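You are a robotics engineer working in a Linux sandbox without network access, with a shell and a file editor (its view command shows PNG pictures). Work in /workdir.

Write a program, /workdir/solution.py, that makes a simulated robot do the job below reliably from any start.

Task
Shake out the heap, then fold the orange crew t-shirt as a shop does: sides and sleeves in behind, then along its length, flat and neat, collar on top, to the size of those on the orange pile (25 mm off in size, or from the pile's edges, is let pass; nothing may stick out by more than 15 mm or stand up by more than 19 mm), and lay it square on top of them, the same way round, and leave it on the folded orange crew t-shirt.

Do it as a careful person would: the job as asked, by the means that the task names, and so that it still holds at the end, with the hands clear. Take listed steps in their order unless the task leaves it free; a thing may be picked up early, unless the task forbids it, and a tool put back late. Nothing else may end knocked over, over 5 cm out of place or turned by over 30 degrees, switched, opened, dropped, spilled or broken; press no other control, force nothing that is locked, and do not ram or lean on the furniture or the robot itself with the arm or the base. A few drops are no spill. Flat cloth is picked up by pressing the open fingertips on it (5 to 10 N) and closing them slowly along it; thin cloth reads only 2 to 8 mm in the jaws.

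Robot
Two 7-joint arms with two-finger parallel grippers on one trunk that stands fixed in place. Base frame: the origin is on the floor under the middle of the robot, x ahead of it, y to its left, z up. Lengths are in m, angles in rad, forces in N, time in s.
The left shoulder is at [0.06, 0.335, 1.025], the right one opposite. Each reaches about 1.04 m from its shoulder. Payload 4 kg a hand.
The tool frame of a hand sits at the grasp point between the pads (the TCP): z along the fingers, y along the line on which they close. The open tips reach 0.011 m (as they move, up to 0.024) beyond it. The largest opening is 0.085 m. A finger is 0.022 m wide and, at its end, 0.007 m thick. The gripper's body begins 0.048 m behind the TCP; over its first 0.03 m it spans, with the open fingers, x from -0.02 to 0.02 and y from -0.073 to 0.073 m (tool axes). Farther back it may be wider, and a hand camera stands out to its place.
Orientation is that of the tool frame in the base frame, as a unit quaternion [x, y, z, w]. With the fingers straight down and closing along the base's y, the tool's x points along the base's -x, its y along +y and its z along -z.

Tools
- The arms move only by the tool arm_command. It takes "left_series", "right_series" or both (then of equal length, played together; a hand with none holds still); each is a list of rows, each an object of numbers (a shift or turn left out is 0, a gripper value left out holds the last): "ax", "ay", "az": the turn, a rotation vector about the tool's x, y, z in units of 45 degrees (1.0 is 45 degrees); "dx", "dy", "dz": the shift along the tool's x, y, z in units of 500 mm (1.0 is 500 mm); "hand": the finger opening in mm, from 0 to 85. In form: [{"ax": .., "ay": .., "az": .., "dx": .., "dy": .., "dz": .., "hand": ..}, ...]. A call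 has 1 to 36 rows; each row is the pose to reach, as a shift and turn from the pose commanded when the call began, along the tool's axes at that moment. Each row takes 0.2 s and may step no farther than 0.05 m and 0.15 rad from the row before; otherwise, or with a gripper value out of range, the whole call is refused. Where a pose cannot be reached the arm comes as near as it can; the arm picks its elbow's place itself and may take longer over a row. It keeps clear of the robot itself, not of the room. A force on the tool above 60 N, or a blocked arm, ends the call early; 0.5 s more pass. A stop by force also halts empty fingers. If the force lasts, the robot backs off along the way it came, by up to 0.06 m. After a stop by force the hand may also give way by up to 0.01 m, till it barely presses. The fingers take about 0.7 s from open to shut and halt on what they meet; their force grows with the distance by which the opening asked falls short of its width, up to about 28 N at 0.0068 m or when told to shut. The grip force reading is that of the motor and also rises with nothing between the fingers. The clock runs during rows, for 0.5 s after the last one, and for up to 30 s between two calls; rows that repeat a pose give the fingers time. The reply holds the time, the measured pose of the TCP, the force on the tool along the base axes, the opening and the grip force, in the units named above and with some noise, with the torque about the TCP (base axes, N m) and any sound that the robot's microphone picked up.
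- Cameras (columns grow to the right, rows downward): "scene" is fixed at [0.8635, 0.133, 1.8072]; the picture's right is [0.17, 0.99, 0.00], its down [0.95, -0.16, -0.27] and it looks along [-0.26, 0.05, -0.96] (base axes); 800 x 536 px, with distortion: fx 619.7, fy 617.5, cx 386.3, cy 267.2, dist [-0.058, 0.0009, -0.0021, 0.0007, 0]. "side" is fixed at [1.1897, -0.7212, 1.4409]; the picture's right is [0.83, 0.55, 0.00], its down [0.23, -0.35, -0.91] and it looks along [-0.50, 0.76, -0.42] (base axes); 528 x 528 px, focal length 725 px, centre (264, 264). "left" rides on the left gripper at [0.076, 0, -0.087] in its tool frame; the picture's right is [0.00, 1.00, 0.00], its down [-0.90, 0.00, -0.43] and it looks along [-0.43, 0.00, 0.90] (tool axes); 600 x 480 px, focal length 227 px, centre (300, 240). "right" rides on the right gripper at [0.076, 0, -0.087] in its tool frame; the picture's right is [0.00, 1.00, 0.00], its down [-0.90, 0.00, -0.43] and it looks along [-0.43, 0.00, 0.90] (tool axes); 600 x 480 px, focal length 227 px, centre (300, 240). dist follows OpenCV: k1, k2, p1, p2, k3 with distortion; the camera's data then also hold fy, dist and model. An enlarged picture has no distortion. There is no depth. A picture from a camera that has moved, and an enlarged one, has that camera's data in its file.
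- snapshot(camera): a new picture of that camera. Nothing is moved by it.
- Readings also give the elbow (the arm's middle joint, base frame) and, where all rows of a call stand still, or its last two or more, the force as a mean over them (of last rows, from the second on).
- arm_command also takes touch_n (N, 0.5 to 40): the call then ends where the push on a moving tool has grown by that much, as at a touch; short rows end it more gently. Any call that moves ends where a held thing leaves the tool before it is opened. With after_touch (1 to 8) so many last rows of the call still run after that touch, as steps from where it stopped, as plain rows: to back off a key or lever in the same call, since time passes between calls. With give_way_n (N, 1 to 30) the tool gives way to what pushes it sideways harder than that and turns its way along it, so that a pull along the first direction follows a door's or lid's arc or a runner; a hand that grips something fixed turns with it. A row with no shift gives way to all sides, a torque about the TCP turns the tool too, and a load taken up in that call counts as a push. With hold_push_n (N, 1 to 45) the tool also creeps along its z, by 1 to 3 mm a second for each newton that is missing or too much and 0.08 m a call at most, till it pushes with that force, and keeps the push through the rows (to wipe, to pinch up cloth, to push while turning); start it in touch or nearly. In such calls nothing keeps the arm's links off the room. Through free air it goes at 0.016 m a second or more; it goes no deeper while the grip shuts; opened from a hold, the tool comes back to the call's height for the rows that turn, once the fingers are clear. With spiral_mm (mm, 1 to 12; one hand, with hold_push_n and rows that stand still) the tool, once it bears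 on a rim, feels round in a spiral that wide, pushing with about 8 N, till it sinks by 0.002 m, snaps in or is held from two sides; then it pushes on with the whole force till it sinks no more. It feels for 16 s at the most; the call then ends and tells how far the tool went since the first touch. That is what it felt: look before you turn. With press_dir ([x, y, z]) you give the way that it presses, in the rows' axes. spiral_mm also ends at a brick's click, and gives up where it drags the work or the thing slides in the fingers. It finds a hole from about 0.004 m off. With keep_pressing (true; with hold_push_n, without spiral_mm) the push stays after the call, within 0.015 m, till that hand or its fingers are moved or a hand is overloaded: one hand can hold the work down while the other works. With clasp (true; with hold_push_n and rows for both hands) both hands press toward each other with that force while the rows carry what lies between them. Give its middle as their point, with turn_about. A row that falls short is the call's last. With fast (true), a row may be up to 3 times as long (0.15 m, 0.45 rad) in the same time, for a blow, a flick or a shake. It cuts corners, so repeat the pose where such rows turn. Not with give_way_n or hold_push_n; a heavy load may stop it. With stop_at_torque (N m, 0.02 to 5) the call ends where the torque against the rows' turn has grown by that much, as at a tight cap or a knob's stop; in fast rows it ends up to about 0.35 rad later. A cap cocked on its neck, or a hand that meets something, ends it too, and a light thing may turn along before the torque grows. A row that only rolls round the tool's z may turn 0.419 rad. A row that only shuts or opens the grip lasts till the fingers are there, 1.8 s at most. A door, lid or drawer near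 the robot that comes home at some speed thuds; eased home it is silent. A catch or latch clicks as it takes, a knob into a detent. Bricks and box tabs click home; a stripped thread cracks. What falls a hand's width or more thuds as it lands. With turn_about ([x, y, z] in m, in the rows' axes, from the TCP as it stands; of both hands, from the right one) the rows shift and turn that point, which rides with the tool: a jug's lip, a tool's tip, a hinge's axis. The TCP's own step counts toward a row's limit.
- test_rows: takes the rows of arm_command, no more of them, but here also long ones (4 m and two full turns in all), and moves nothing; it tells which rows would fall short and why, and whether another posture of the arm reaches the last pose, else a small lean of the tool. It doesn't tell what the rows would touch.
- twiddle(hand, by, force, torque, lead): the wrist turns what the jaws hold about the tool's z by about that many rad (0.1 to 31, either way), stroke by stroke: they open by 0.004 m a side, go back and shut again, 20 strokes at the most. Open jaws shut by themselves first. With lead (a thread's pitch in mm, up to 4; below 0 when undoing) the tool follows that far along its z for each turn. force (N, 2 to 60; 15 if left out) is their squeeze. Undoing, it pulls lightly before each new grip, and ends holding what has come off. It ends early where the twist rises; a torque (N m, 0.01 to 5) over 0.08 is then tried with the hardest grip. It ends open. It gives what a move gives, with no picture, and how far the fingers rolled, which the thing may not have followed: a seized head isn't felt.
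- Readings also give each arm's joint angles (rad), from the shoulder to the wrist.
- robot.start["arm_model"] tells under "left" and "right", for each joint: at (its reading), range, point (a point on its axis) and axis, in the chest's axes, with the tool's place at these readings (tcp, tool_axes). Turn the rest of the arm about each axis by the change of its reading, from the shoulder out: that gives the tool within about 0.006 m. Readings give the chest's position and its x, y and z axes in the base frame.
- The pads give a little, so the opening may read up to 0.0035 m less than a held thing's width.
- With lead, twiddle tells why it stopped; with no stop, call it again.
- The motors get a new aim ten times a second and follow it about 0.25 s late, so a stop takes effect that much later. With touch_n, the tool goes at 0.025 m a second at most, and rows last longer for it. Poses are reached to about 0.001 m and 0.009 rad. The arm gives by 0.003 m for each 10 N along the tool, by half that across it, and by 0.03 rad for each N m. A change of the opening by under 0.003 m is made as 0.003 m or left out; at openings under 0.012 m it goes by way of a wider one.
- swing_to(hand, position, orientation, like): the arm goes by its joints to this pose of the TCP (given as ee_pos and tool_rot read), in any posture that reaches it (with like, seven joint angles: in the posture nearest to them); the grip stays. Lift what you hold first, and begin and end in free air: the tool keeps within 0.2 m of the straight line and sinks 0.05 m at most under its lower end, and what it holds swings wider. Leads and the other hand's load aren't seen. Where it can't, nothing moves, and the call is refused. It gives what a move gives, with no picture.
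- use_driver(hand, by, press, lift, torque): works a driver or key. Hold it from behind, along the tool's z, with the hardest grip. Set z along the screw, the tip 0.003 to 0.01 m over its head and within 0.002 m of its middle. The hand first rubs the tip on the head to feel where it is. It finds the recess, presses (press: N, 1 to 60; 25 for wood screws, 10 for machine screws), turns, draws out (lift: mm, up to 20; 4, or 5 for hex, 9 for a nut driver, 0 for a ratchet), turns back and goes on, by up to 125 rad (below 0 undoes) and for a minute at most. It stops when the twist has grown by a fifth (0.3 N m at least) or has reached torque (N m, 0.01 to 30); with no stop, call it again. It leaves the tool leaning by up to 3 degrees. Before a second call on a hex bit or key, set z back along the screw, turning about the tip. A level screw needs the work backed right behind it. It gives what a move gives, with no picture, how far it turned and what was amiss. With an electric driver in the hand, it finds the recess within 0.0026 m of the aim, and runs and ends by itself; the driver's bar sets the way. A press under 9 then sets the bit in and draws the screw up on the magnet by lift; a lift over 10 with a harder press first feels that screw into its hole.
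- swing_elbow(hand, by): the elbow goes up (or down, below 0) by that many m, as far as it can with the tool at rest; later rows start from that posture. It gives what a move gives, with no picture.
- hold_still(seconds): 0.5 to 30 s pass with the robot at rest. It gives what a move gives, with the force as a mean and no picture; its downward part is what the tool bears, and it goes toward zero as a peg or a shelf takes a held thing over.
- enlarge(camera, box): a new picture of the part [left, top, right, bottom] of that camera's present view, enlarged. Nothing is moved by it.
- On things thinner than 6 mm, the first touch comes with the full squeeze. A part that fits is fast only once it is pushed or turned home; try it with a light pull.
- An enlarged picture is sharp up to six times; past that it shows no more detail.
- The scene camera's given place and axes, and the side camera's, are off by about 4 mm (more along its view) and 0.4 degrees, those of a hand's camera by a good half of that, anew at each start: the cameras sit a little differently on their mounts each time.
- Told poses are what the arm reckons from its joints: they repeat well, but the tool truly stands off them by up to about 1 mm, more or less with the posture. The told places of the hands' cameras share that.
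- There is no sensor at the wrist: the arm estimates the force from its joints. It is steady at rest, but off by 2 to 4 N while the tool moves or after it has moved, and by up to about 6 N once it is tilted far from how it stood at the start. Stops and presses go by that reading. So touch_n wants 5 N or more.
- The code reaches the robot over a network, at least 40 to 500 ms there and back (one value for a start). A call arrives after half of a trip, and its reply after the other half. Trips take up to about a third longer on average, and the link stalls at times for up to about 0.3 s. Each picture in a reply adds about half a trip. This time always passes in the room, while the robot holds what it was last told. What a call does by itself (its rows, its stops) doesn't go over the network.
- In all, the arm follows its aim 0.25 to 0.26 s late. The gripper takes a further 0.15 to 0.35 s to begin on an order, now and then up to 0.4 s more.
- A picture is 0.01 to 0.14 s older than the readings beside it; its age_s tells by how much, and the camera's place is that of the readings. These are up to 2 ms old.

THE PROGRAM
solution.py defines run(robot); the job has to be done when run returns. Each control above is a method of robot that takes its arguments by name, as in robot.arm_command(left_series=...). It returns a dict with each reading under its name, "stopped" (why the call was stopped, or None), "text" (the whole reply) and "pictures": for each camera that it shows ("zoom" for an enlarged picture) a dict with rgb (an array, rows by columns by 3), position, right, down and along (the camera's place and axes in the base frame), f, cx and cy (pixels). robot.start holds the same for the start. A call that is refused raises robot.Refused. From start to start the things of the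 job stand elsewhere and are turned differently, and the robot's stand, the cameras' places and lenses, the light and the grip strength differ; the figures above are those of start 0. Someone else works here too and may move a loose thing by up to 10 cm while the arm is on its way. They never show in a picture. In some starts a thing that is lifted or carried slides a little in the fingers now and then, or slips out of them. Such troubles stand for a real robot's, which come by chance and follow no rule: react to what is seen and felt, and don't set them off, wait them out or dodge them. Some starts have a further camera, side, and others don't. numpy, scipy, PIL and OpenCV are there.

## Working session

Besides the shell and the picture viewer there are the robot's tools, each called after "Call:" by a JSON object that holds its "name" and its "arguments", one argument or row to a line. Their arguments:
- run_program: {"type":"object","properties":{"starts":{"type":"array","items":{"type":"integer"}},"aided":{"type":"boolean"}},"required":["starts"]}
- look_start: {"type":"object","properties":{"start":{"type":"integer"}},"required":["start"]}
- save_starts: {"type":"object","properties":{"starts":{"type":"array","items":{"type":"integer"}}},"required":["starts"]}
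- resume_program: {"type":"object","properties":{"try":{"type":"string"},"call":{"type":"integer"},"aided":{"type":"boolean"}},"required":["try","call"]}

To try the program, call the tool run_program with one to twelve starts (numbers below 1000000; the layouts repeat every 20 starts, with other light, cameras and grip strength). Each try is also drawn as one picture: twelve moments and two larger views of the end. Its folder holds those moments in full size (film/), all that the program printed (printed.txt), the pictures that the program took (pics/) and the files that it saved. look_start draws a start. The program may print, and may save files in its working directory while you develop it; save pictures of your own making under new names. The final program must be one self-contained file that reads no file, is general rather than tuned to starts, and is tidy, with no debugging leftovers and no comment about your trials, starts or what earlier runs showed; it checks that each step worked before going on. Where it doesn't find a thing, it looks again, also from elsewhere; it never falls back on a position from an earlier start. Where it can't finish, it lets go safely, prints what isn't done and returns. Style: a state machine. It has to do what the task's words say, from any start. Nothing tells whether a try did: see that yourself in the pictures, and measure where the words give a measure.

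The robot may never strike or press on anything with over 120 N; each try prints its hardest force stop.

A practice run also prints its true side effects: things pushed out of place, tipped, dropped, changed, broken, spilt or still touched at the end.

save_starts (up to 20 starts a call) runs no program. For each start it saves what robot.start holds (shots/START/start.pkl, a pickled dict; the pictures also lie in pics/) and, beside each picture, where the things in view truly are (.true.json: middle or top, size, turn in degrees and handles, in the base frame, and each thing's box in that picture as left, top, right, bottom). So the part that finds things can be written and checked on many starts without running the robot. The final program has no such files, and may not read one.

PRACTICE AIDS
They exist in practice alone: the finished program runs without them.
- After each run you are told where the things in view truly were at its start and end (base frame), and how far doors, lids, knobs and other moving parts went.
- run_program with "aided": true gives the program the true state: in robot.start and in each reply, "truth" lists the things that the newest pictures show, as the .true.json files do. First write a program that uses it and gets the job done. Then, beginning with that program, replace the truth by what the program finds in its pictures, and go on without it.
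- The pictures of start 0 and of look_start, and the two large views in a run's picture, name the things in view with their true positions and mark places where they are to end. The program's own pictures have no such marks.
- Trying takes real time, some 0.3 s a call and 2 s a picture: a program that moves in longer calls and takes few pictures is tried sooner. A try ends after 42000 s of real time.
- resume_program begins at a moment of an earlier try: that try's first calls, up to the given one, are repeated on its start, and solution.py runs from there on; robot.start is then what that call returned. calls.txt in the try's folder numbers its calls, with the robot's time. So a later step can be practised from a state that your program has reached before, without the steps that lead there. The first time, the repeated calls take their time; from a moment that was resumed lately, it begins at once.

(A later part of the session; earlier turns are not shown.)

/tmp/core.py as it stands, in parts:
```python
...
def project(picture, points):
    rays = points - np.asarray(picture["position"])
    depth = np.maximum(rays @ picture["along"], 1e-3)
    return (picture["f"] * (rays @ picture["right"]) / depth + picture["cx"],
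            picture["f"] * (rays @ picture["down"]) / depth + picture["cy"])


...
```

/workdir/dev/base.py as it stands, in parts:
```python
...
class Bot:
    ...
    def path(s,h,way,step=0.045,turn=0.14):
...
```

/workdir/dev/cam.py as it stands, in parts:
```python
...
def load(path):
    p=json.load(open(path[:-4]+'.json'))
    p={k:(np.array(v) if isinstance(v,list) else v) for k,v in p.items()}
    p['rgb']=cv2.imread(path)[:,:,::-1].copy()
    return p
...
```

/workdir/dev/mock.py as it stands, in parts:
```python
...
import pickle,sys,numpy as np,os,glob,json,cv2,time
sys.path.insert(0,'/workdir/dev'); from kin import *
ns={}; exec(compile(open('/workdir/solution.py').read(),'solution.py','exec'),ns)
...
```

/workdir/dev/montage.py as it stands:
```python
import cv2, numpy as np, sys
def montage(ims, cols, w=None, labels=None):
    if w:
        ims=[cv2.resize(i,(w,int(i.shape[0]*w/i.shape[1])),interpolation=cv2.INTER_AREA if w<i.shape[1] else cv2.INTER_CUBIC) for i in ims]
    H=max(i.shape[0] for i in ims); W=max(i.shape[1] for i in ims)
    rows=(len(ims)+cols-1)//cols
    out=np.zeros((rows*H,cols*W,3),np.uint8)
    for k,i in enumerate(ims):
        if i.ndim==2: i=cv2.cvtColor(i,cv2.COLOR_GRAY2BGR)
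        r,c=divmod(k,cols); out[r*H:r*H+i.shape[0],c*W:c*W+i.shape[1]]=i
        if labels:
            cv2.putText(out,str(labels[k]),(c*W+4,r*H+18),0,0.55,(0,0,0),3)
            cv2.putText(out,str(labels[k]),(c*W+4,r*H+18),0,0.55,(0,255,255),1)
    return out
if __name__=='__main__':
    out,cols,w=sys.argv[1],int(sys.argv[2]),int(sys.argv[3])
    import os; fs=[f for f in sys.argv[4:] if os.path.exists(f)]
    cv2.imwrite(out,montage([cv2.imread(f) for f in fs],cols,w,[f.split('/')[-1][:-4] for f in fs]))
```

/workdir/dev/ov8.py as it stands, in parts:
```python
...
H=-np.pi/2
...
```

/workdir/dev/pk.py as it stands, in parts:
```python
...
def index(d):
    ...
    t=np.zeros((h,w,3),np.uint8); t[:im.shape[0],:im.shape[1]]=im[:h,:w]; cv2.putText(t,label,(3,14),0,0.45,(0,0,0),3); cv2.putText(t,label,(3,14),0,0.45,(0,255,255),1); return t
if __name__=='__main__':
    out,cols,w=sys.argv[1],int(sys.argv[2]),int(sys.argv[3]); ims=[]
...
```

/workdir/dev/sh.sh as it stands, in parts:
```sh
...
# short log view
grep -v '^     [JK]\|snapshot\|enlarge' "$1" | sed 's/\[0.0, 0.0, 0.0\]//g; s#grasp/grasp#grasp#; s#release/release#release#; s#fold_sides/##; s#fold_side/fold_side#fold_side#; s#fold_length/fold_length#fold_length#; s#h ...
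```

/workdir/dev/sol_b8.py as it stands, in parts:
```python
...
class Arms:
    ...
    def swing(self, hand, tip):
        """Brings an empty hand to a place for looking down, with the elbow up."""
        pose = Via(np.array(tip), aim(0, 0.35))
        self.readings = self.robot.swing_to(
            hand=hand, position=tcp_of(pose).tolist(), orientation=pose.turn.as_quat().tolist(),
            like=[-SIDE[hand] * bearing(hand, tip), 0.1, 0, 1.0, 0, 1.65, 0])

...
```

```bash
cd /workdir; python3 dev/montage.py view/a.png 4 450 runs/010_start1216/pics/{040_scene,041_side,046_scene,047_side,048_scene,049_side}.png runs/010_start1063/pics/{005_left,009_left}.png; grep -h 'pull_taut\[[0-9][0-9]*\]' -A1 runs/010_*/log.txt | grep -v '^--\|J \[' | grep -v 'pull_taut\[1\]' | cut -c1-210 | awk '/^#/{print} /stopped/{print "      "$2,$3,$4,$5,$6}' | head -90
```

```text
#28 span/pull_taut[24] t 59.7 wall 1859 L [0.618, 0.228, 1.39] 2.0 38.0 [1.7, -4.1, -0.6] R [0.618, -0.567, 1.392] 3.5 39.8 [-0.5, 2.0, 1.6]
      stopped in row 20 (left
#44 hang_by_sleeves/pull_taut[20] t 88.3 wall 3302 L [0.617, 0.192, 1.471] 3.5 13.9 [2.4, -4.3, 0.8] R [0.622, -0.49, 1.471] 3.5 39.9 [-0.8, 2.1, 2.5]
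      stopped in row 9 (left
#62 spread/pull_taut[10] t 115.5 wall 4402 L [0.617, 0.105, 1.489] 2.9 39.2 [0.9, -3.3, -0.3] R [0.618, -0.343, 1.49] 3.2 39.9 [-0.2, 1.5, 4.9]
      stopped in row 7 (right
#28 span/pull_taut[26] t 60.4 wall 1811 L [0.62, 0.205, 1.398] 3.5 22.8 [0.4, -4.2, 0.9] R [0.62, -0.547, 1.4] 4.8 23.0 [1.3, -0.1, -4.5]
      stopped in row 19 (left
#44 hang_by_sleeves/pull_taut[20] t 88.8 wall 3420 L [0.619, 0.185, 1.478] 3.5 22.9 [0.7, -5.6, 2.6] R [0.62, -0.48, 1.481] 4.8 22.3 [0.4, 3.5, -4.3]
      stopped in row 8 (right
#62 spread/pull_taut[10] t 118.1 wall 4835 L [0.621, 0.1, 1.502] 3.2 22.6 [-0.1, -3.0, 3.9] R [0.619, -0.343, 1.5] 4.5 22.8 [2.0, 1.6, -4.8]
      stopped in row 7 (right
#28 span/pull_taut[24] t 65.8 wall 2058 L [0.618, 0.21, 1.401] 3.2 30.9 [-2.4, -4.0, 1.0] R [0.621, -0.586, 1.4] 4.0 30.4 [-0.1, 0.8, 1.3]
      stopped in row 21 (left
#44 hang_by_sleeves/pull_taut[20] t 96.9 wall 3618 L [0.617, 0.168, 1.479] 3.2 31.2 [-1.7, -3.6, -0.6] R [0.619, -0.501, 1.479] 4.3 30.5 [-0.6, 0.0, 1.3]
      stopped in row 7 (left
#62 spread/pull_taut[10] t 130.6 wall 5142 L [0.617, 0.068, 1.498] 2.3 30.9 [-2.0, -1.3, 1.5] R [0.616, -0.337, 1.496] 3.2 30.8 [0.7, -1.3, 2.0]
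      stopped in row 3 (right
#32 span/pull_taut[22] t 61.2 wall 1894 L [0.621, 0.265, 1.397] 3.7 26.7 [0.6, -1.3, 1.3] R [0.619, -0.497, 1.399] 4.8 17.7 [2.7, 2.7, -0.2]
      stopped in row 15 (left
#48 hang_by_sleeves/pull_taut[20] t 93.7 wall 3633 L [0.621, 0.237, 1.478] 3.7 26.1 [0.2, 0.3, -0.4] R [0.621, -0.436, 1.479] 4.8 17.9 [1.8, 5.0, -0.8]
      stopped in row 8 (left
#66 spread/pull_taut[10] t 123.9 wall 5105 L [0.616, 0.162, 1.496] 3.1 26.4 [-0.9, -2.2, -0.7] R [0.616, -0.3, 1.496] 3.7 26.8 [2.0, 5.4, -2.1]
      stopped in row 9 (right
#28 span/pull_taut[24] t 65.3 wall 2028 L [0.622, 0.262, 1.406] 4.0 31.8 [0.8, -3.4, -1.4] R [0.62, -0.495, 1.41] 4.3 31.0 [2.0, 4.4, -3.1]
      stopped in row 17 (left
#44 hang_by_sleeves/pull_taut[20] t 96.5 wall 3758 L [0.619, 0.248, 1.488] 1.7 31.2 [1.8, -2.2, 0.2] R [0.617, -0.44, 1.491] 4.3 30.7 [1.8, 3.1, -2.7]
      stopped in row 9 (left
#62 spread/pull_taut[10] t 130.8 wall 5207 L [0.62, 0.153, 1.508] 2.6 30.7 [0.8, -3.9, 0.7] R [0.622, -0.291, 1.509] 5.0 25.6 [2.6, 2.6, -2.2]
      stopped in row 7 (left
#28 span/pull_taut[24] t 62.6 wall 1929 L [0.62, 0.238, 1.403] 2.1 26.7 [3.0, -4.8, 2.8] R [0.622, -0.592, 1.4] 4.6 26.9 [-1.9, 4.3, -0.2]
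      stopped in row 24 (left
#44 hang_by_sleeves/pull_taut[20] t 94.8 wall 3606 L [0.619, 0.181, 1.483] 3.5 26.8 [3.2, -4.8, 3.7] R [0.617, -0.497, 1.482] 4.9 26.8 [-0.2, 6.2, -0.2]
      stopped in row 9 (right
#62 spread/pull_taut[10] t 123.5 wall 5018 L [0.615, 0.099, 1.5] 3.5 26.8 [3.4, -3.3, 2.6] R [0.62, -0.355, 1.501] 3.2 27.2 [-0.4, 3.9, 0.0]
      stopped in row 8 (right
#28 span/pull_taut[25] t 64.0 wall 1971 L [0.618, 0.194, 1.402] 2.4 30.7 [0.4, 0.9, -3.2] R [0.619, -0.55, 1.401] 4.1 30.7 [1.3, 1.1, -0.4]
      stopped in row 16 (left
#44 hang_by_sleeves/pull_taut[20] t 98.5 wall 3831 L [0.619, 0.18, 1.481] 3.1 30.9 [-1.0, 0.3, -6.4] R [0.621, -0.489, 1.482] 4.4 31.1 [1.1, 3.9, -0.7]
      stopped in row 8 (left
#62 spread/pull_taut[10] t 134.1 wall 5454 L [0.618, 0.101, 1.5] 3.1 31.0 [-0.3, 0.0, -5.4] R [0.621, -0.355, 1.502] 4.4 9.7 [0.8, 2.7, 0.1]
      stopped in row 9 (left
#28 span/pull_taut[23] t 57.3 wall 1834 L [0.619, 0.287, 1.397] 3.1 35.9 [1.6, -4.5, 1.0] R [0.619, -0.507, 1.397] 4.1 35.8 [-0.6, 4.8, -1.5]
      stopped in row 20 (right
#44 hang_by_sleeves/pull_taut[20] t 81.9 wall 3190 L [0.623, 0.207, 1.476] 3.1 34.5 [1.2, -5.1, 1.1] R [0.622, -0.463, 1.476] 4.1 36.2 [-1.3, 4.9, -2.9]
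      stopped in row 8 (right
#62 spread/pull_taut[10] t 112.2 wall 4618 L [0.621, 0.165, 1.497] 4.1 7.1 [3.1, -5.4, -0.3] R [0.619, -0.284, 1.495] 3.7 22.2 [-1.0, 4.5, -1.5]
      stopped in row 8 (right
#28 span/pull_taut[24] t 70.4 wall 2267 L [0.62, 0.228, 1.399] 2.7 41.4 [2.6, -4.0, 0.1] R [0.621, -0.499, 1.4] 6.6 9.6 [0.4, 2.9, 0.4]
      stopped in row 14 (left
#44 hang_by_sleeves/pull_taut[20] t 104.1 wall 4172 L [0.621, 0.146, 1.481] 3.1 9.6 [3.8, -3.2, -0.7] R [0.619, -0.434, 1.48] 5.9 6.4 [1.3, 0.3, 0.9]
      stopped in row 3 (right
#62 spread/pull_taut[10] t 141.7 wall 5644 L [0.62, 0.135, 1.5] 3.1 42.0 [3.0, -4.6, 0.0] R [0.617, -0.305, 1.5] 3.5 28.6 [-0.1, 3.8, 0.0]
      stopped in row 7 (left
#28 span/pull_taut[25] t 53.1 wall 1622 L [0.623, 0.249, 1.399] 2.9 28.9 [-2.5, -5.3, -3.1] R [0.62, -0.487, 1.399] 5.5 20.6 [-3.1, 3.6, -3.8]
      stopped in row 16 (left
#44 hang_by_sleeves/pull_taut[20] t 81.0 wall 3246 L [0.619, 0.186, 1.477] 4.1 10.3 [-1.4, -6.6, -0.9] R [0.622, -0.481, 1.477] 5.5 20.8 [-0.1, 4.1, -2.6]
      stopped in row 8 (left
#62 spread/pull_taut[10] t 111.2 wall 4720 L [0.62, 0.154, 1.498] 3.6 28.4 [-0.5, -5.9, 0.0] R [0.622, -0.291, 1.498] 3.6 9.4 [-2.5, 3.1, -2.1]
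      stopped in row 7 (left
#28 span/pull_taut[23] t 63.6 wall 2155 L [0.619, 0.147, 1.399] 3.8 22.2 [0.9, -3.3, -2.0] R [0.621, -0.512, 1.399] 4.5 21.4 [-2.3, -1.4, -0.9]
      stopped in row 6 (left
#74 span/pull_taut[24] t 141.5 wall 5647 L [0.621, 0.147, 1.4] 4.5 21.7 [1.5, -1.9, -1.7] R [0.62, -0.515, 1.4] 3.5 21.9 [-2.9, -3.6, -2.4]
#120 span/pull_taut[25] t 218.6 wall 8385 L [0.621, 0.166, 1.399] 3.2 22.1 [-0.7, -3.9, -2.0] R [0.62, -0.53, 1.401] 3.5 21.6 [-1.5, -1.5, -1.3]
#28 span/pull_taut[25] t 52.6 wall 1705 L [0.621, 0.182, 1.388] 4.1 24.3 [1.2, -0.4, -3.1] R [0.62, -0.556, 1.39] 5.1 16.2 [-0.9, 2.2, 1.6]
      stopped in row 16 (left
#44 hang_by_sleeves/pull_taut[20] t 81.5 wall 3307 L [0.619, 0.17, 1.47] 4.4 5.8 [2.4, -3.1, -1.8] R [0.622, -0.509, 1.471] 5.4 16.8 [-1.4, 5.4, -0.6]
      stopped in row 10 (right
#62 spread/pull_taut[10] t 107.8 wall 4458 L [0.617, 0.091, 1.489] 4.1 24.8 [2.3, -1.7, -3.1] R [0.616, -0.368, 1.493] 3.7 25.0 [-1.6, 5.0, 0.0]
      stopped in row 9 (left
```

View /workdir/view/a.png

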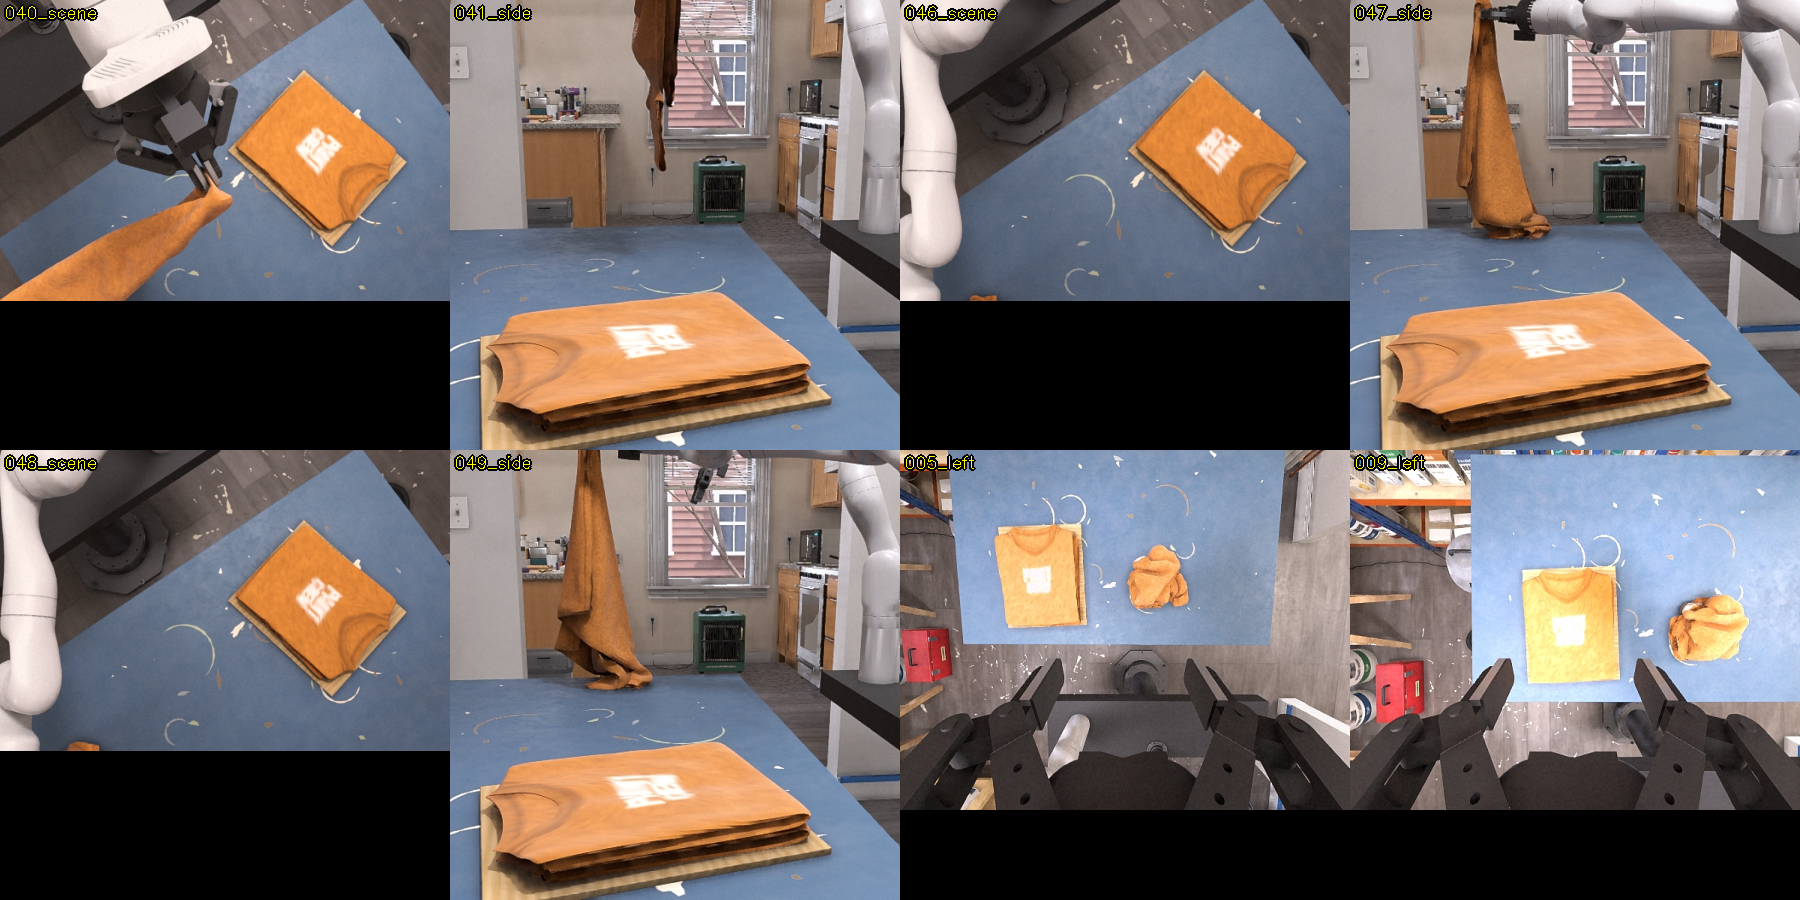

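```bash
cd /workdir; grep -h 'FINAL' runs/010_start{1021,1084,1195,1238,1000}/log.txt | cut -c1-1100; echo; for k in 1021 1195 1238; do grep 'packet\|after side\|survey area' runs/010_start$k/log.txt; done; cat runs/010_start1021/printed.txt | tail -20
```

```text
   FINAL {'name': 'orange crew t-shirt', 'centre': [0.637, 0.39, 0.801], 'corners': [[0.819, 0.273, 0.797], [0.81, 0.525, 0.792], [0.479, 0.509, 0.815], [0.487, 0.265, 0.803]], 'top_z': 0.829, 'own_corners': [[0.807, 0.454, 0.798], [0.815, 0.351, 0.801], [0.684, 0.287, 0.798], [0.639, 0.497, 0.798]], 'lies_open': 0.27, 'neck': [0.792, 0.395, 0.795]} {'name': 'orange pile', 'top': [0.661, 0.387, 0.785], 'size': [0.3, 0.37], 'yaw': -90.0}
   FINAL {'name': 'orange crew t-shirt', 'centre': [0.677, 0.448, 0.805], 'corners': [[0.822, 0.323, 0.833], [0.834, 0.57, 0.799], [0.523, 0.571, 0.796], [0.539, 0.32, 0.801]], 'top_z': 0.845, 'own_corners': [[0.814, 0.533, 0.809], [0.794, 0.413, 0.805], [0.764, 0.333, 0.818], [0.692, 0.539, 0.804]], 'lies_open': 0.25, 'neck': [0.825, 0.456, 0.791]} {'name': 'orange pile', 'top': [0.712, 0.45, 0.785], 'size': [0.3, 0.37], 'yaw': -86.0}
   FINAL {'name': 'orange crew t-shirt', 'centre': [0.647, 0.45, 0.799], 'corners': [[0.845, 0.508, 0.797], [0.551, 0.618, 0.809], [0.449, 0.373, 0.806], [0.743, 0.255, 0.795]], 'top_z': 0.824, 'own_corners': [[0.82, 0.419, 0.802], [0.756, 0.323, 0.8], [0.706, 0.385, 0.8], [0.747, 0.488, 0.797]], 'lies_open': 0.3, 'neck': [0.795, 0.403, 0.8]} {'name': 'orange pile', 'top': [0.671, 0.441, 0.785], 'size': [0.3, 0.37], 'yaw': -111.0}
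   FINAL {'name': 'orange crew t-shirt', 'centre': [0.617, 0.404, 0.8], 'corners': [[0.821, 0.295, 0.784], [0.761, 0.582, 0.793], [0.438, 0.492, 0.8], [0.504, 0.237, 0.795]], 'top_z': 0.828, 'own_corners': [[0.789, 0.496, 0.798], [0.816, 0.373, 0.8], [0.705, 0.382, 0.794], [0.583, 0.509, 0.805]], 'lies_open': 0.29, 'neck': [0.75, 0.456, 0.794]} {'name': 'orange pile', 'top': [0.637, 0.4, 0.785], 'size': [0.3, 0.37], 'yaw': -78.0}
   FINAL {'name': 'orange crew t-shirt', 'centre': [0.566, 0.361, 0.772], 'corners': [[0.854, 0.365, 0.82], [0.836, 0.594, 0.788], [0.373, 0.413, 0.701], [0.356, 0.195, 0.683]], 'top_z': 0.828, 'own_corners': [[0.868, 0.529, 0.805], [0.86, 0.414, 0.79], [0.388, 0.417, 0.696], [0.485, 0.351, 0.741]], 'lies_open': 0.35, 'neck': [0.394, 0.203, 0.72]} {'name': 'orange pile', 'top': [0.72, 0.431, 0.785], 'size': [0.3, 0.37], 'yaw': -76.0}

   survey area 0.04 print False hem None
   survey area 0.263 print False hem ([0.934, -0.123], np.float64(0.011), False, np.float64(0.522))
   survey area 0.322 print False hem ([1.054, -0.124], np.float64(0.021), np.True_, np.float64(0.687))
   after side left widths [0.37, 0.406, 0.382, 0.364, 0.366, 0.368, 0.372, 0.372]
   after side right widths [0.236, 0.238, 0.24, 0.246, 0.254, 0.258, 0.262, 0.27]
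   packet [0.512, -0.134] 0.3 0.335 0.264
   survey area 0.039 print False hem None
   survey area 0.258 print False hem ([0.931, -0.124], np.float64(0.062), False, np.float64(0.519))
   survey area 0.322 print False hem ([1.046, -0.06], np.float64(0.01), np.True_, np.float64(0.685))
   after side left widths [0.372, 0.406, 0.374, 0.362, 0.366, 0.366, 0.368, 0.366]
   after side right widths [0.252, 0.248, 0.252, 0.256, 0.262, 0.264, 0.268, 0.264]
   packet [0.523, -0.009] -10.3 0.324 0.289
   survey area 0.041 print False hem None
   survey area 0.269 print False hem ([0.941, -0.165], np.float64(-0.017), False, np.float64(0.529))
   survey area 0.332 print False hem ([1.049, -0.142], np.float64(0.035), np.True_, np.float64(0.694))
   after side left widths [0.366, 0.402, 0.366, 0.362, 0.368, 0.37, 0.376, 0.374]
   after side right widths [0.237, 0.227, 0.219, 0.231, 0.237, 0.235, 0.243, 0.243]
   packet [0.544, -0.103] -9.4 0.345 0.278
The shirt lies folded on the pile.
```

```bash
cd /workdir; cat > dev/hmap.py <<'EOF'
"""height map from a zoom pair by plane sweep"""
import sys,glob,re,cv2,numpy as np
sys.path.insert(0,'/workdir/dev'); from cam import *; from pk import index
def sweep(ps,c,z0,half=(0.24,0.21),res=0.001,zs=None,win=4):
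    xs=np.arange(c[0]+half[0],c[0]-half[0],-res); ys=np.arange(c[1]+half[1],c[1]-half[1],-res); X,Y=np.meshgrid(xs,ys,indexing='ij')
    zs=np.arange(z0-0.012,z0+0.075,0.001) if zs is None else zs
    G=[]
    for p in ps:
        g=p['rgb'].astype(np.float32); g=g[...,1]+g[...,2]*0.7+g[...,0]*0.3; g=cv2.GaussianBlur(g,(0,0),0.8)-cv2.GaussianBlur(g,(0,0),5); G.append(g)
    S=[]; bl=lambda a:cv2.GaussianBlur(a,(0,0),win)
    for z in zs:
        P=np.stack([X,Y,np.full_like(X,z)],-1); a,b=[cv2.remap(g,*project(p,P).astype(np.float32).transpose(2,0,1).copy(),cv2.INTER_LINEAR) for p,g in zip(ps,G)]
        S.append(bl(bl(a*b)/np.sqrt(bl(a*a)*bl(b*b)+1e-3)))
    S=np.array(S); H=zs[S.argmax(0)]; C=S.max(0)
    P=np.stack([X,Y,H],-1); rgb=cv2.remap(ps[0]['rgb'],*project(ps[0],P).astype(np.float32).transpose(2,0,1).copy(),cv2.INTER_LINEAR)
    return H,C,rgb
def show(H,C,rgb,z0,label,span=0.05):
    v=np.clip((H-z0)/span,0,1); im=cv2.applyColorMap((v*255).astype(np.uint8),cv2.COLORMAP_TURBO); im[C<0.25]=0
    for r in range(40,im.shape[0]-20,40):
        for c in range(40,im.shape[1]-20,42):
            if C[r,c]>0.25: cv2.putText(im,'%d'%round((H[r,c]-z0)*1000),(c-9,r+4),0,0.4,(0,0,0),1)
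    o=np.vstack([rgb[...,::-1],im]).copy(); cv2.putText(o,label,(3,14),0,0.5,(0,255,255),1); return o
if __name__=='__main__':
    out,pat,k=sys.argv[1],sys.argv[2],int(sys.argv[3]); ims=[]
    for d in [x for g in sys.argv[4].split(',') for x in sorted(glob.glob(g))]:
        m=[x[0] for x in index(d) if re.search(pat,x[1])][2*k:2*k+2]
        if len(m)<2: continue
        ps=[load(f) for f in m]; c=(ps[0]['position']+ps[1]['position'])/2; z0=0.786 if c[1]>0.25 else 0.74
        ims.append(show(*sweep(ps,c,z0),z0,d.split('start')[-1]))
    cv2.imwrite(out,np.hstack([i[:960,:420] for i in ims]))
EOF
python3 dev/hmap.py view/a.png 'enlarge.*inspect/pair' 0 'runs/010_start1021,runs/010_start1084,runs/010_start1195,runs/010_start1238'; python3 dev/hmap.py view/b.png 'enlarge.*fold_length/pair' 0 'runs/010_start1021,runs/010_start1084,runs/010_start1195,runs/010_start1238'
```

```text
(no output)
```

View /workdir/view/a.png

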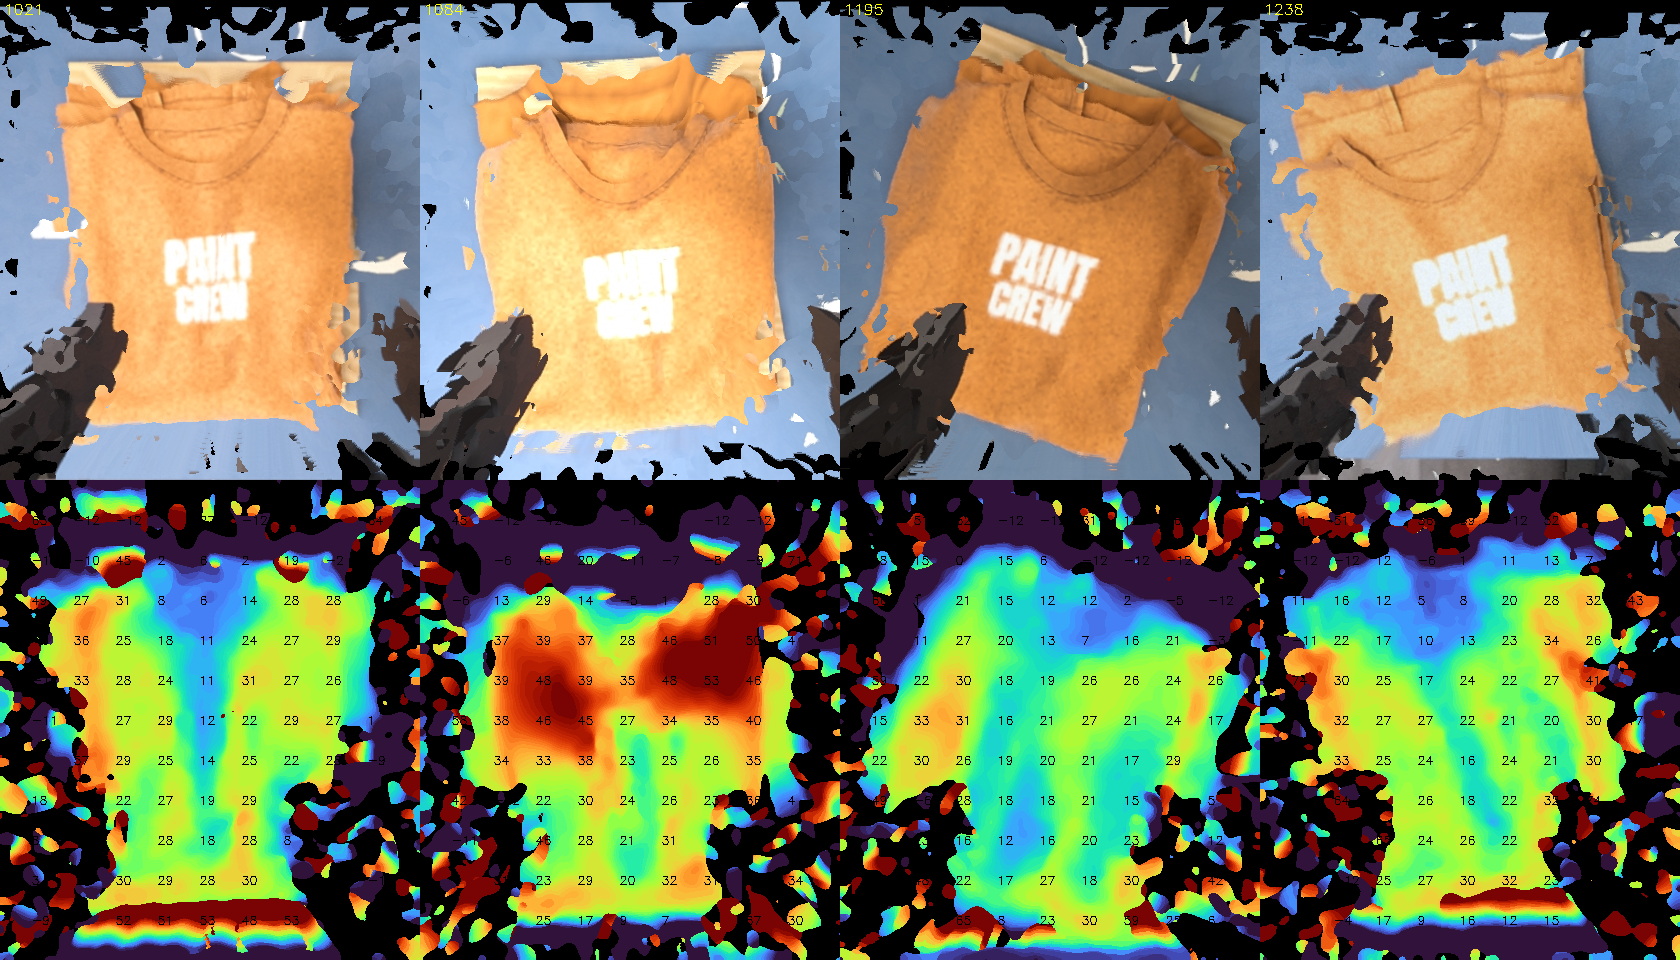

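```bash
cd /workdir; python3 dev/hmap.py view/a.png 'enlarge.*inspect/pair' 1 'runs/010_start1021,runs/010_start1084,runs/010_start1195,runs/010_start1238'; python3 - <<'EOF'
import cv2,numpy as np
a=cv2.imread('/workdir/view/a.png'); b=cv2.imread('/workdir/view/b.png')
cv2.imwrite('/workdir/view/c.png',np.vstack([b,a[480:]]))
EOF
```

```text
(no output)
```

View /workdir/view/c.png

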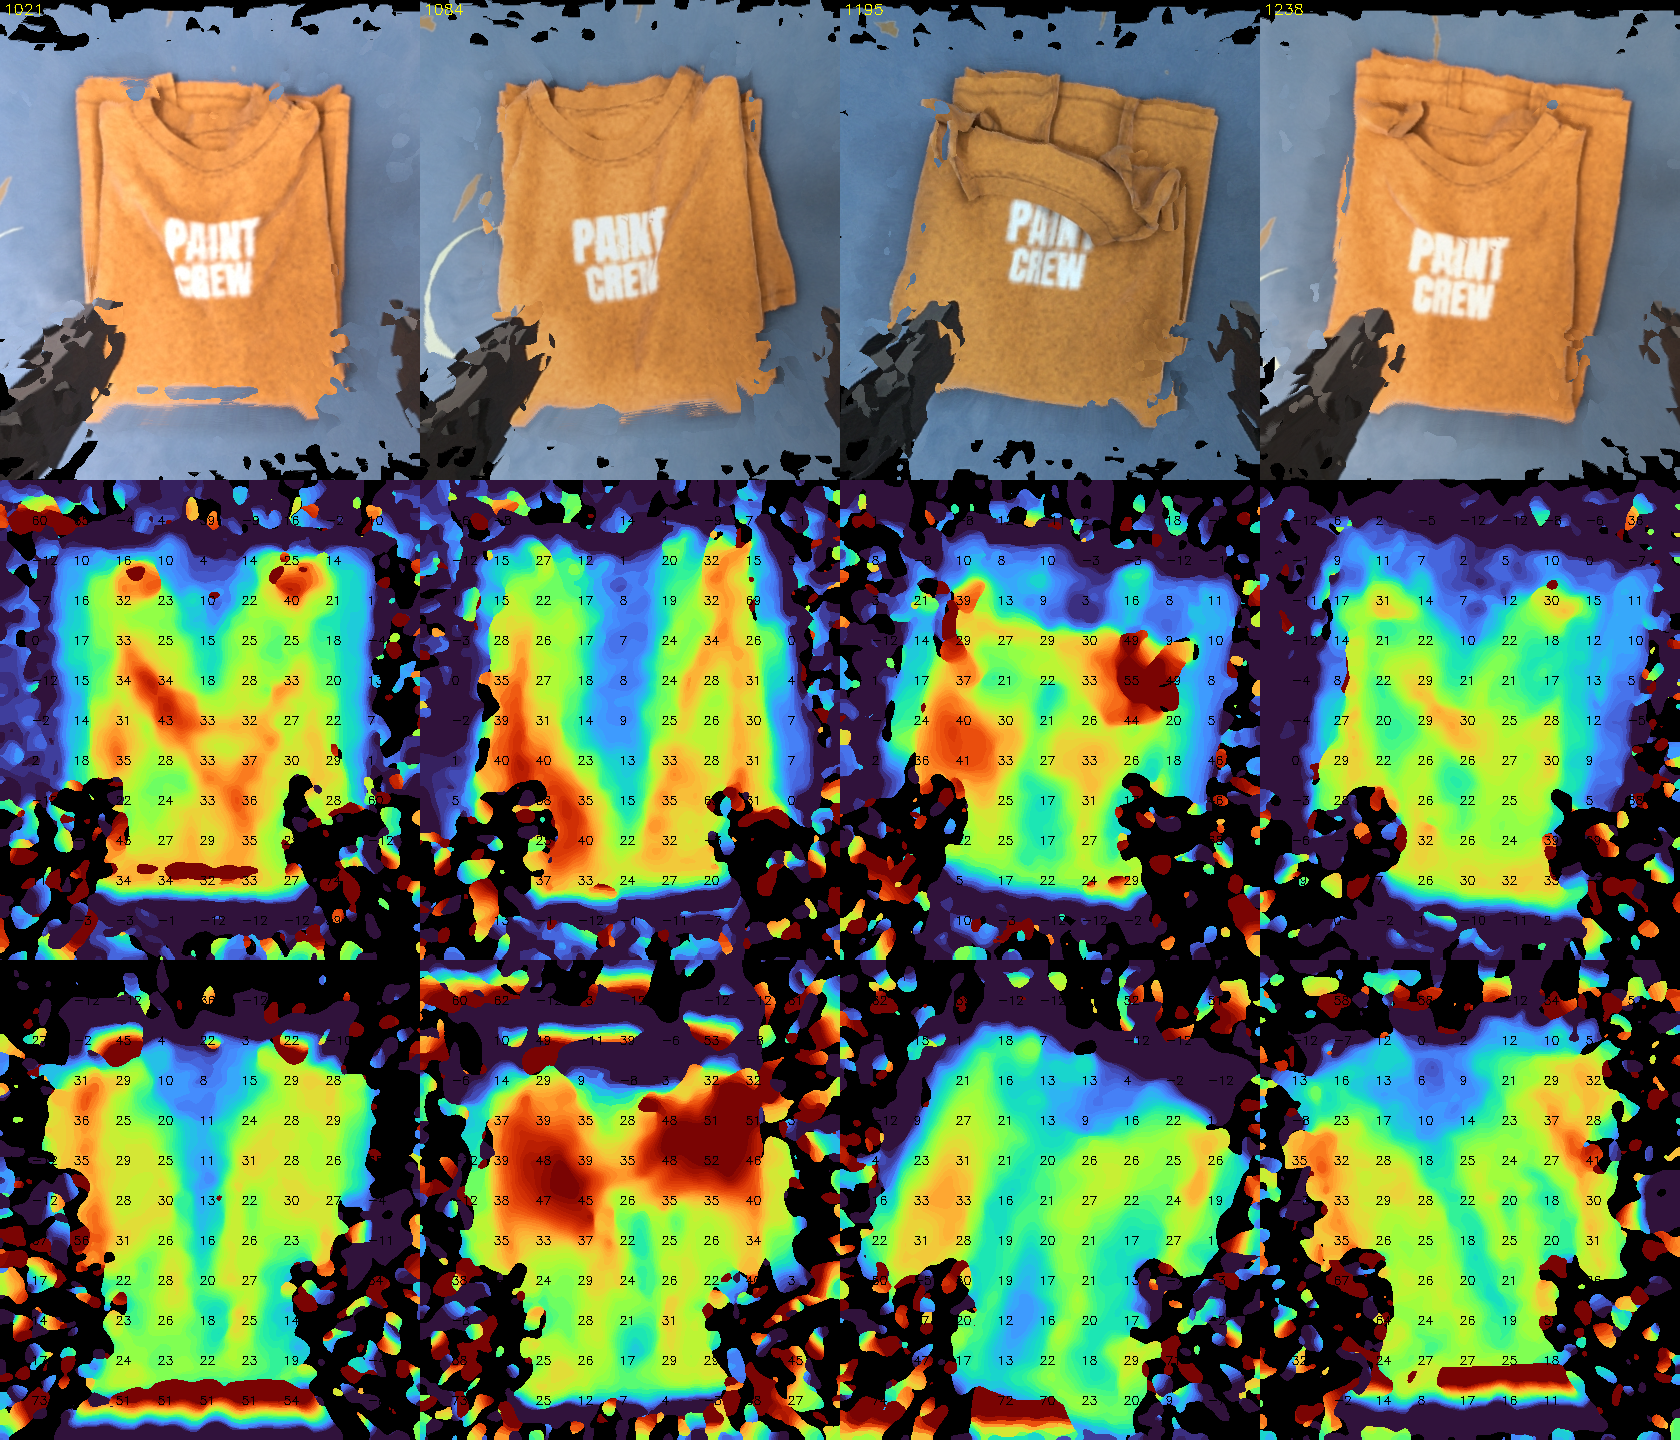

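```bash
cd /workdir; for k in 1021 1084 1195 1238; do echo "--- $k"; sed -n '/STATE carry_c/,/STATE inspect/p' runs/010_start$k/log.txt | grep -v 'snapshot\|^     J' | sed 's#carry_c/##; s#grasp/grasp#grasp#' | cut -c1-200 | tail -12; done; python3 - <<'EOF'
import json,glob,numpy as np
for k in range(20):
    t=[]
    for f in glob.glob(f'/workdir/shots/{k}/pics/*.true.json'):
        j=json.load(open(f)); t+=[x for x in (j if isinstance(j,list) else j['things']) if x['name']=='orange pile']
    if not t: print(k,'none'); continue
    P=t[0]; a=np.radians(P['yaw']+90); U=np.array([np.cos(a),np.sin(a)]); V=np.array([-U[1],U[0]]); c=np.array(P['top'][:2])
    out=[]
    for ac in (-0.11,-0.13):
        al=0.4
        while np.linalg.norm(np.r_[c+al*U+ac*V,1.14]-[0.06,-0.335,1.025])>1.055: al-=0.002
        out.append(round(al-0.185,3))
    print(k,P['top'],P['yaw']+90,out)
EOF
```

```text
--- 1021
     K [[0.842, -0.083, 0.751], [0.83, -0.19, 0.761], [0.652, -0.246, 0.75], [0.648, -0.037, 0.749], [0.807, -0.138, 0.749]] 0.25 0.79
#147 grasp/press_and_shut[3] t 228.0 wall 8156 L [0.529, -0.04, 0.747] 7.7 19.6 [0.8, -0.4, 8.7] R [0.528, -0.234, 0.749] 9.0 22.7 [0.5, 0.8, 7.7]
     K [[0.837, -0.079, 0.753], [0.828, -0.187, 0.761], [0.647, -0.247, 0.75], [0.64, -0.036, 0.749], [0.8, -0.139, 0.746]] 0.25 0.785
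#148 grasp[1] t 229.7 wall 8275 L [0.526, -0.037, 0.762] 7.0 18.7 [-1.9, -0.4, -0.6] R [0.526, -0.237, 0.766] 8.0 22.9 [1.3, 1.8, -2.1]
     K [[0.835, -0.079, 0.753], [0.826, -0.187, 0.761], [0.645, -0.247, 0.75], [0.638, -0.035, 0.75], [0.797, -0.139, 0.746]] 0.25 0.789
#151 carry_c[24] t 236.5 wall 8662 L [0.602, 0.483, 1.193] 6.7 18.9 [-1.5, -1.2, 0.6] R [0.61, 0.291, 1.192] 6.7 22.9 [0.9, 0.4, -4.0]
     K [[0.613, 0.461, 0.876], [0.623, 0.34, 0.874], [0.631, 0.284, 1.024], [0.614, 0.498, 1.057], [0.646, 0.387, 0.907]] 0.07 1.217
#154 carry_c[26] t 243.4 wall 9034 L [0.496, 0.484, 0.804] 6.7 18.5 [1.2, 0.4, 0.6] R [0.501, 0.293, 0.804] 5.8 22.7 [3.2, 0.2, 1.7]
     K [[0.807, 0.454, 0.798], [0.815, 0.351, 0.801], [0.683, 0.286, 0.798], [0.639, 0.497, 0.798], [0.792, 0.395, 0.795]] 0.26 0.83
#159 release/release[4] t 248.3 wall 9214 L [0.485, 0.485, 0.892] 44.8 0.1 [-1.4, 0.3, -0.9] R [0.49, 0.294, 0.891] 45.4 0.1 [0.5, -0.7, -1.3]
     K [[0.807, 0.454, 0.798], [0.815, 0.351, 0.801], [0.684, 0.287, 0.798], [0.639, 0.497, 0.798], [0.792, 0.395, 0.795]] 0.27 0.829
== STATE inspect
--- 1084
     K [[0.825, -0.013, 0.753], [0.817, -0.129, 0.75], [0.638, -0.249, 0.741], [0.592, 0.024, 0.764], [0.824, -0.064, 0.747]] 0.27 0.783
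#174 grasp/press_and_shut[3] t 306.7 wall 9343 L [0.52, 0.018, 0.747] 7.6 26.1 [-2.1, 0.5, 9.1] R [0.534, -0.187, 0.748] 7.9 14.2 [1.3, 0.0, 8.2]
     K [[0.818, -0.014, 0.753], [0.809, -0.129, 0.75], [0.628, -0.251, 0.741], [0.582, 0.024, 0.762], [0.809, -0.062, 0.747]] 0.26 0.794
#175 grasp[1] t 307.8 wall 9385 L [0.519, 0.019, 0.764] 7.3 24.5 [-0.9, -1.6, -0.9] R [0.532, -0.188, 0.766] 7.6 13.8 [2.3, -0.6, -1.0]
     K [[0.819, -0.014, 0.753], [0.81, -0.129, 0.75], [0.628, -0.251, 0.741], [0.583, 0.024, 0.765], [0.809, -0.062, 0.747]] 0.26 0.794
#178 carry_c[24] t 315.5 wall 9642 L [0.647, 0.552, 1.201] 7.3 24.2 [1.9, 0.3, 1.1] R [0.663, 0.35, 1.198] 7.6 13.3 [3.5, -2.1, -1.8]
     K [[0.659, 0.526, 0.877], [0.673, 0.421, 0.902], [0.701, 0.333, 0.999], [0.665, 0.549, 1.108], [0.696, 0.454, 0.914]] 0.08 1.224
#181 carry_c[15] t 322.8 wall 9913 L [0.541, 0.547, 0.806] 6.9 22.8 [2.2, -1.3, 0.3] R [0.556, 0.345, 0.807] 7.3 11.6 [3.5, 0.4, 1.5]
     K [[0.813, 0.533, 0.81], [0.795, 0.413, 0.805], [0.764, 0.333, 0.818], [0.692, 0.539, 0.804], [0.824, 0.456, 0.791]] 0.24 0.845
#186 release/release[4] t 328.5 wall 10104 L [0.531, 0.548, 0.895] 44.9 0.0 [1.9, -2.5, -0.5] R [0.546, 0.346, 0.894] 45.2 0.0 [2.6, 1.2, -0.4]
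     K [[0.814, 0.533, 0.809], [0.794, 0.413, 0.805], [0.764, 0.333, 0.818], [0.692, 0.539, 0.804], [0.825, 0.456, 0.791]] 0.25 0.845
== STATE inspect
--- 1195
     K [[0.843, -0.043, 0.755], [0.82, -0.13, 0.763], [0.664, -0.12, 0.75], [0.672, -0.008, 0.758], [0.714, -0.028, 0.768]] 0.26 0.81
#147 grasp/press_and_shut[3] t 205.4 wall 7470 L [0.564, 0.089, 0.747] 7.9 22.6 [1.0, -0.4, 8.7] R [0.53, -0.127, 0.748] 8.9 29.0 [-0.8, 2.2, 8.1]
     K [[0.833, -0.041, 0.755], [0.809, -0.132, 0.763], [0.649, -0.116, 0.749], [0.661, -0.003, 0.758], [0.699, -0.025, 0.766]] 0.25 0.817
#148 grasp[1] t 207.1 wall 7575 L [0.561, 0.089, 0.764] 7.7 21.2 [-1.0, -3.1, 0.8] R [0.529, -0.129, 0.768] 7.9 28.5 [-2.3, 1.3, -0.1]
     K [[0.833, -0.041, 0.755], [0.809, -0.132, 0.763], [0.649, -0.117, 0.75], [0.66, -0.004, 0.758], [0.698, -0.025, 0.766]] 0.25 0.815
#151 carry_c[23] t 213.4 wall 7912 L [0.658, 0.559, 1.193] 7.2 20.9 [-0.4, -3.8, -1.8] R [0.579, 0.36, 1.191] 7.7 26.9 [-0.3, 0.0, -0.9]
     K [[0.643, 0.482, 0.88], [0.6, 0.388, 0.908], [0.599, 0.418, 0.985], [0.643, 0.511, 0.98], [0.648, 0.449, 0.91]] 0.08 1.22
#154 carry_c[24] t 219.2 wall 8294 L [0.556, 0.598, 0.803] 6.7 19.2 [0.6, 0.0, 2.4] R [0.48, 0.396, 0.805] 6.7 25.5 [-0.4, -1.2, 1.2]
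     K [[0.82, 0.419, 0.802], [0.756, 0.323, 0.8], [0.706, 0.386, 0.8], [0.747, 0.489, 0.798], [0.795, 0.403, 0.8]] 0.28 0.838
#159 release/release[4] t 222.1 wall 8432 L [0.545, 0.599, 0.891] 44.9 0.1 [-1.3, -1.6, -0.8] R [0.47, 0.395, 0.894] 44.9 0.0 [-3.1, 1.5, 1.6]
     K [[0.82, 0.419, 0.802], [0.756, 0.323, 0.8], [0.706, 0.385, 0.8], [0.747, 0.488, 0.797], [0.795, 0.403, 0.8]] 0.3 0.824
== STATE inspect
--- 1238
     K [[0.89, -0.109, 0.749], [0.873, -0.205, 0.755], [0.67, -0.212, 0.749], [0.69, -0.014, 0.75], [0.843, -0.139, 0.746]] 0.28 0.782
#146 grasp/press_and_shut[3] t 201.3 wall 7607 L [0.576, -0.003, 0.749] 8.8 24.6 [-0.4, -0.6, 8.0] R [0.548, -0.199, 0.749] 7.1 9.6 [-2.2, 1.4, 7.9]
     K [[0.883, -0.108, 0.751], [0.865, -0.209, 0.754], [0.661, -0.211, 0.749], [0.679, -0.012, 0.75], [0.833, -0.137, 0.746]] 0.27 0.781
#147 grasp[1] t 202.8 wall 7703 L [0.573, -0.002, 0.762] 7.1 21.8 [0.8, -0.3, 1.2] R [0.546, -0.201, 0.766] 6.8 8.8 [-1.5, 1.6, -1.0]
     K [[0.879, -0.103, 0.752], [0.863, -0.204, 0.754], [0.658, -0.209, 0.749], [0.671, -0.009, 0.751], [0.828, -0.131, 0.746]] 0.27 0.785
#150 carry_c[23] t 209.3 wall 8056 L [0.562, 0.491, 1.185] 7.1 20.7 [1.1, 1.0, -3.2] R [0.607, 0.294, 1.186] 6.5 7.7 [-2.7, 1.8, -0.3]
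     K [[0.581, 0.456, 0.846], [0.607, 0.334, 0.848], [0.601, 0.336, 0.972], [0.573, 0.506, 1.061], [0.616, 0.417, 0.906]] 0.07 1.205
#153 carry_c[25] t 215.9 wall 8484 L [0.458, 0.469, 0.8] 7.5 22.0 [3.7, -2.4, 6.7] R [0.503, 0.272, 0.802] 4.4 24.3 [2.9, 1.2, 7.5]
     K [[0.79, 0.497, 0.798], [0.817, 0.374, 0.8], [0.706, 0.382, 0.794], [0.584, 0.509, 0.805], [0.751, 0.456, 0.794]] 0.29 0.829
#158 release/release[4] t 220.8 wall 8753 L [0.446, 0.469, 0.886] 45.2 0.2 [-0.9, -0.1, -0.3] R [0.491, 0.272, 0.885] 44.9 0.0 [-0.3, 1.1, -0.6]
     K [[0.789, 0.496, 0.798], [0.816, 0.373, 0.8], [0.705, 0.382, 0.794], [0.583, 0.509, 0.805], [0.75, 0.456, 0.794]] 0.29 0.828
== STATE inspect
0 [0.72, 0.431, 0.785] 14.0 [-0.077, -0.067]
1 [0.661, 0.387, 0.785] 0.0 [0.065, 0.079]
2 [0.708, 0.397, 0.785] 9.0 [-0.025, -0.015]
3 [0.663, 0.452, 0.785] 3.0 [-0.001, 0.013]
4 [0.713, 0.45, 0.785] 4.0 [-0.051, -0.037]
5 [0.717, 0.396, 0.785] 5.0 [-0.019, -0.005]
6 [0.65, 0.444, 0.785] 6.0 [0.003, 0.017]
7 [0.708, 0.422, 0.785] 7.0 [-0.037, -0.023]
8 [0.673, 0.426, 0.785] 15.0 [-0.035, -0.027]
9 [0.708, 0.452, 0.785] -17.0 [0.063, 0.087]
10 [0.639, 0.456, 0.785] 0.0 [0.033, 0.049]
11 [0.658, 0.425, 0.785] 15.0 [-0.023, -0.013]
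12 [0.711, 0.407, 0.785] -6.0 [0.029, 0.045]
13 [0.696, 0.407, 0.785] 11.0 [-0.029, -0.017]
14 [0.715, 0.419, 0.785] -12.0 [0.049, 0.069]
15 [0.671, 0.441, 0.785] -21.0 [0.159, 0.183]
16 [0.707, 0.412, 0.785] 12.0 [-0.045, -0.035]
17 [0.648, 0.423, 0.785] 7.0 [0.017, 0.031]
18 [0.637, 0.4, 0.785] 12.0 [0.025, 0.035]
19 [0.642, 0.444, 0.785] 1.0 [0.035, 0.051]
```

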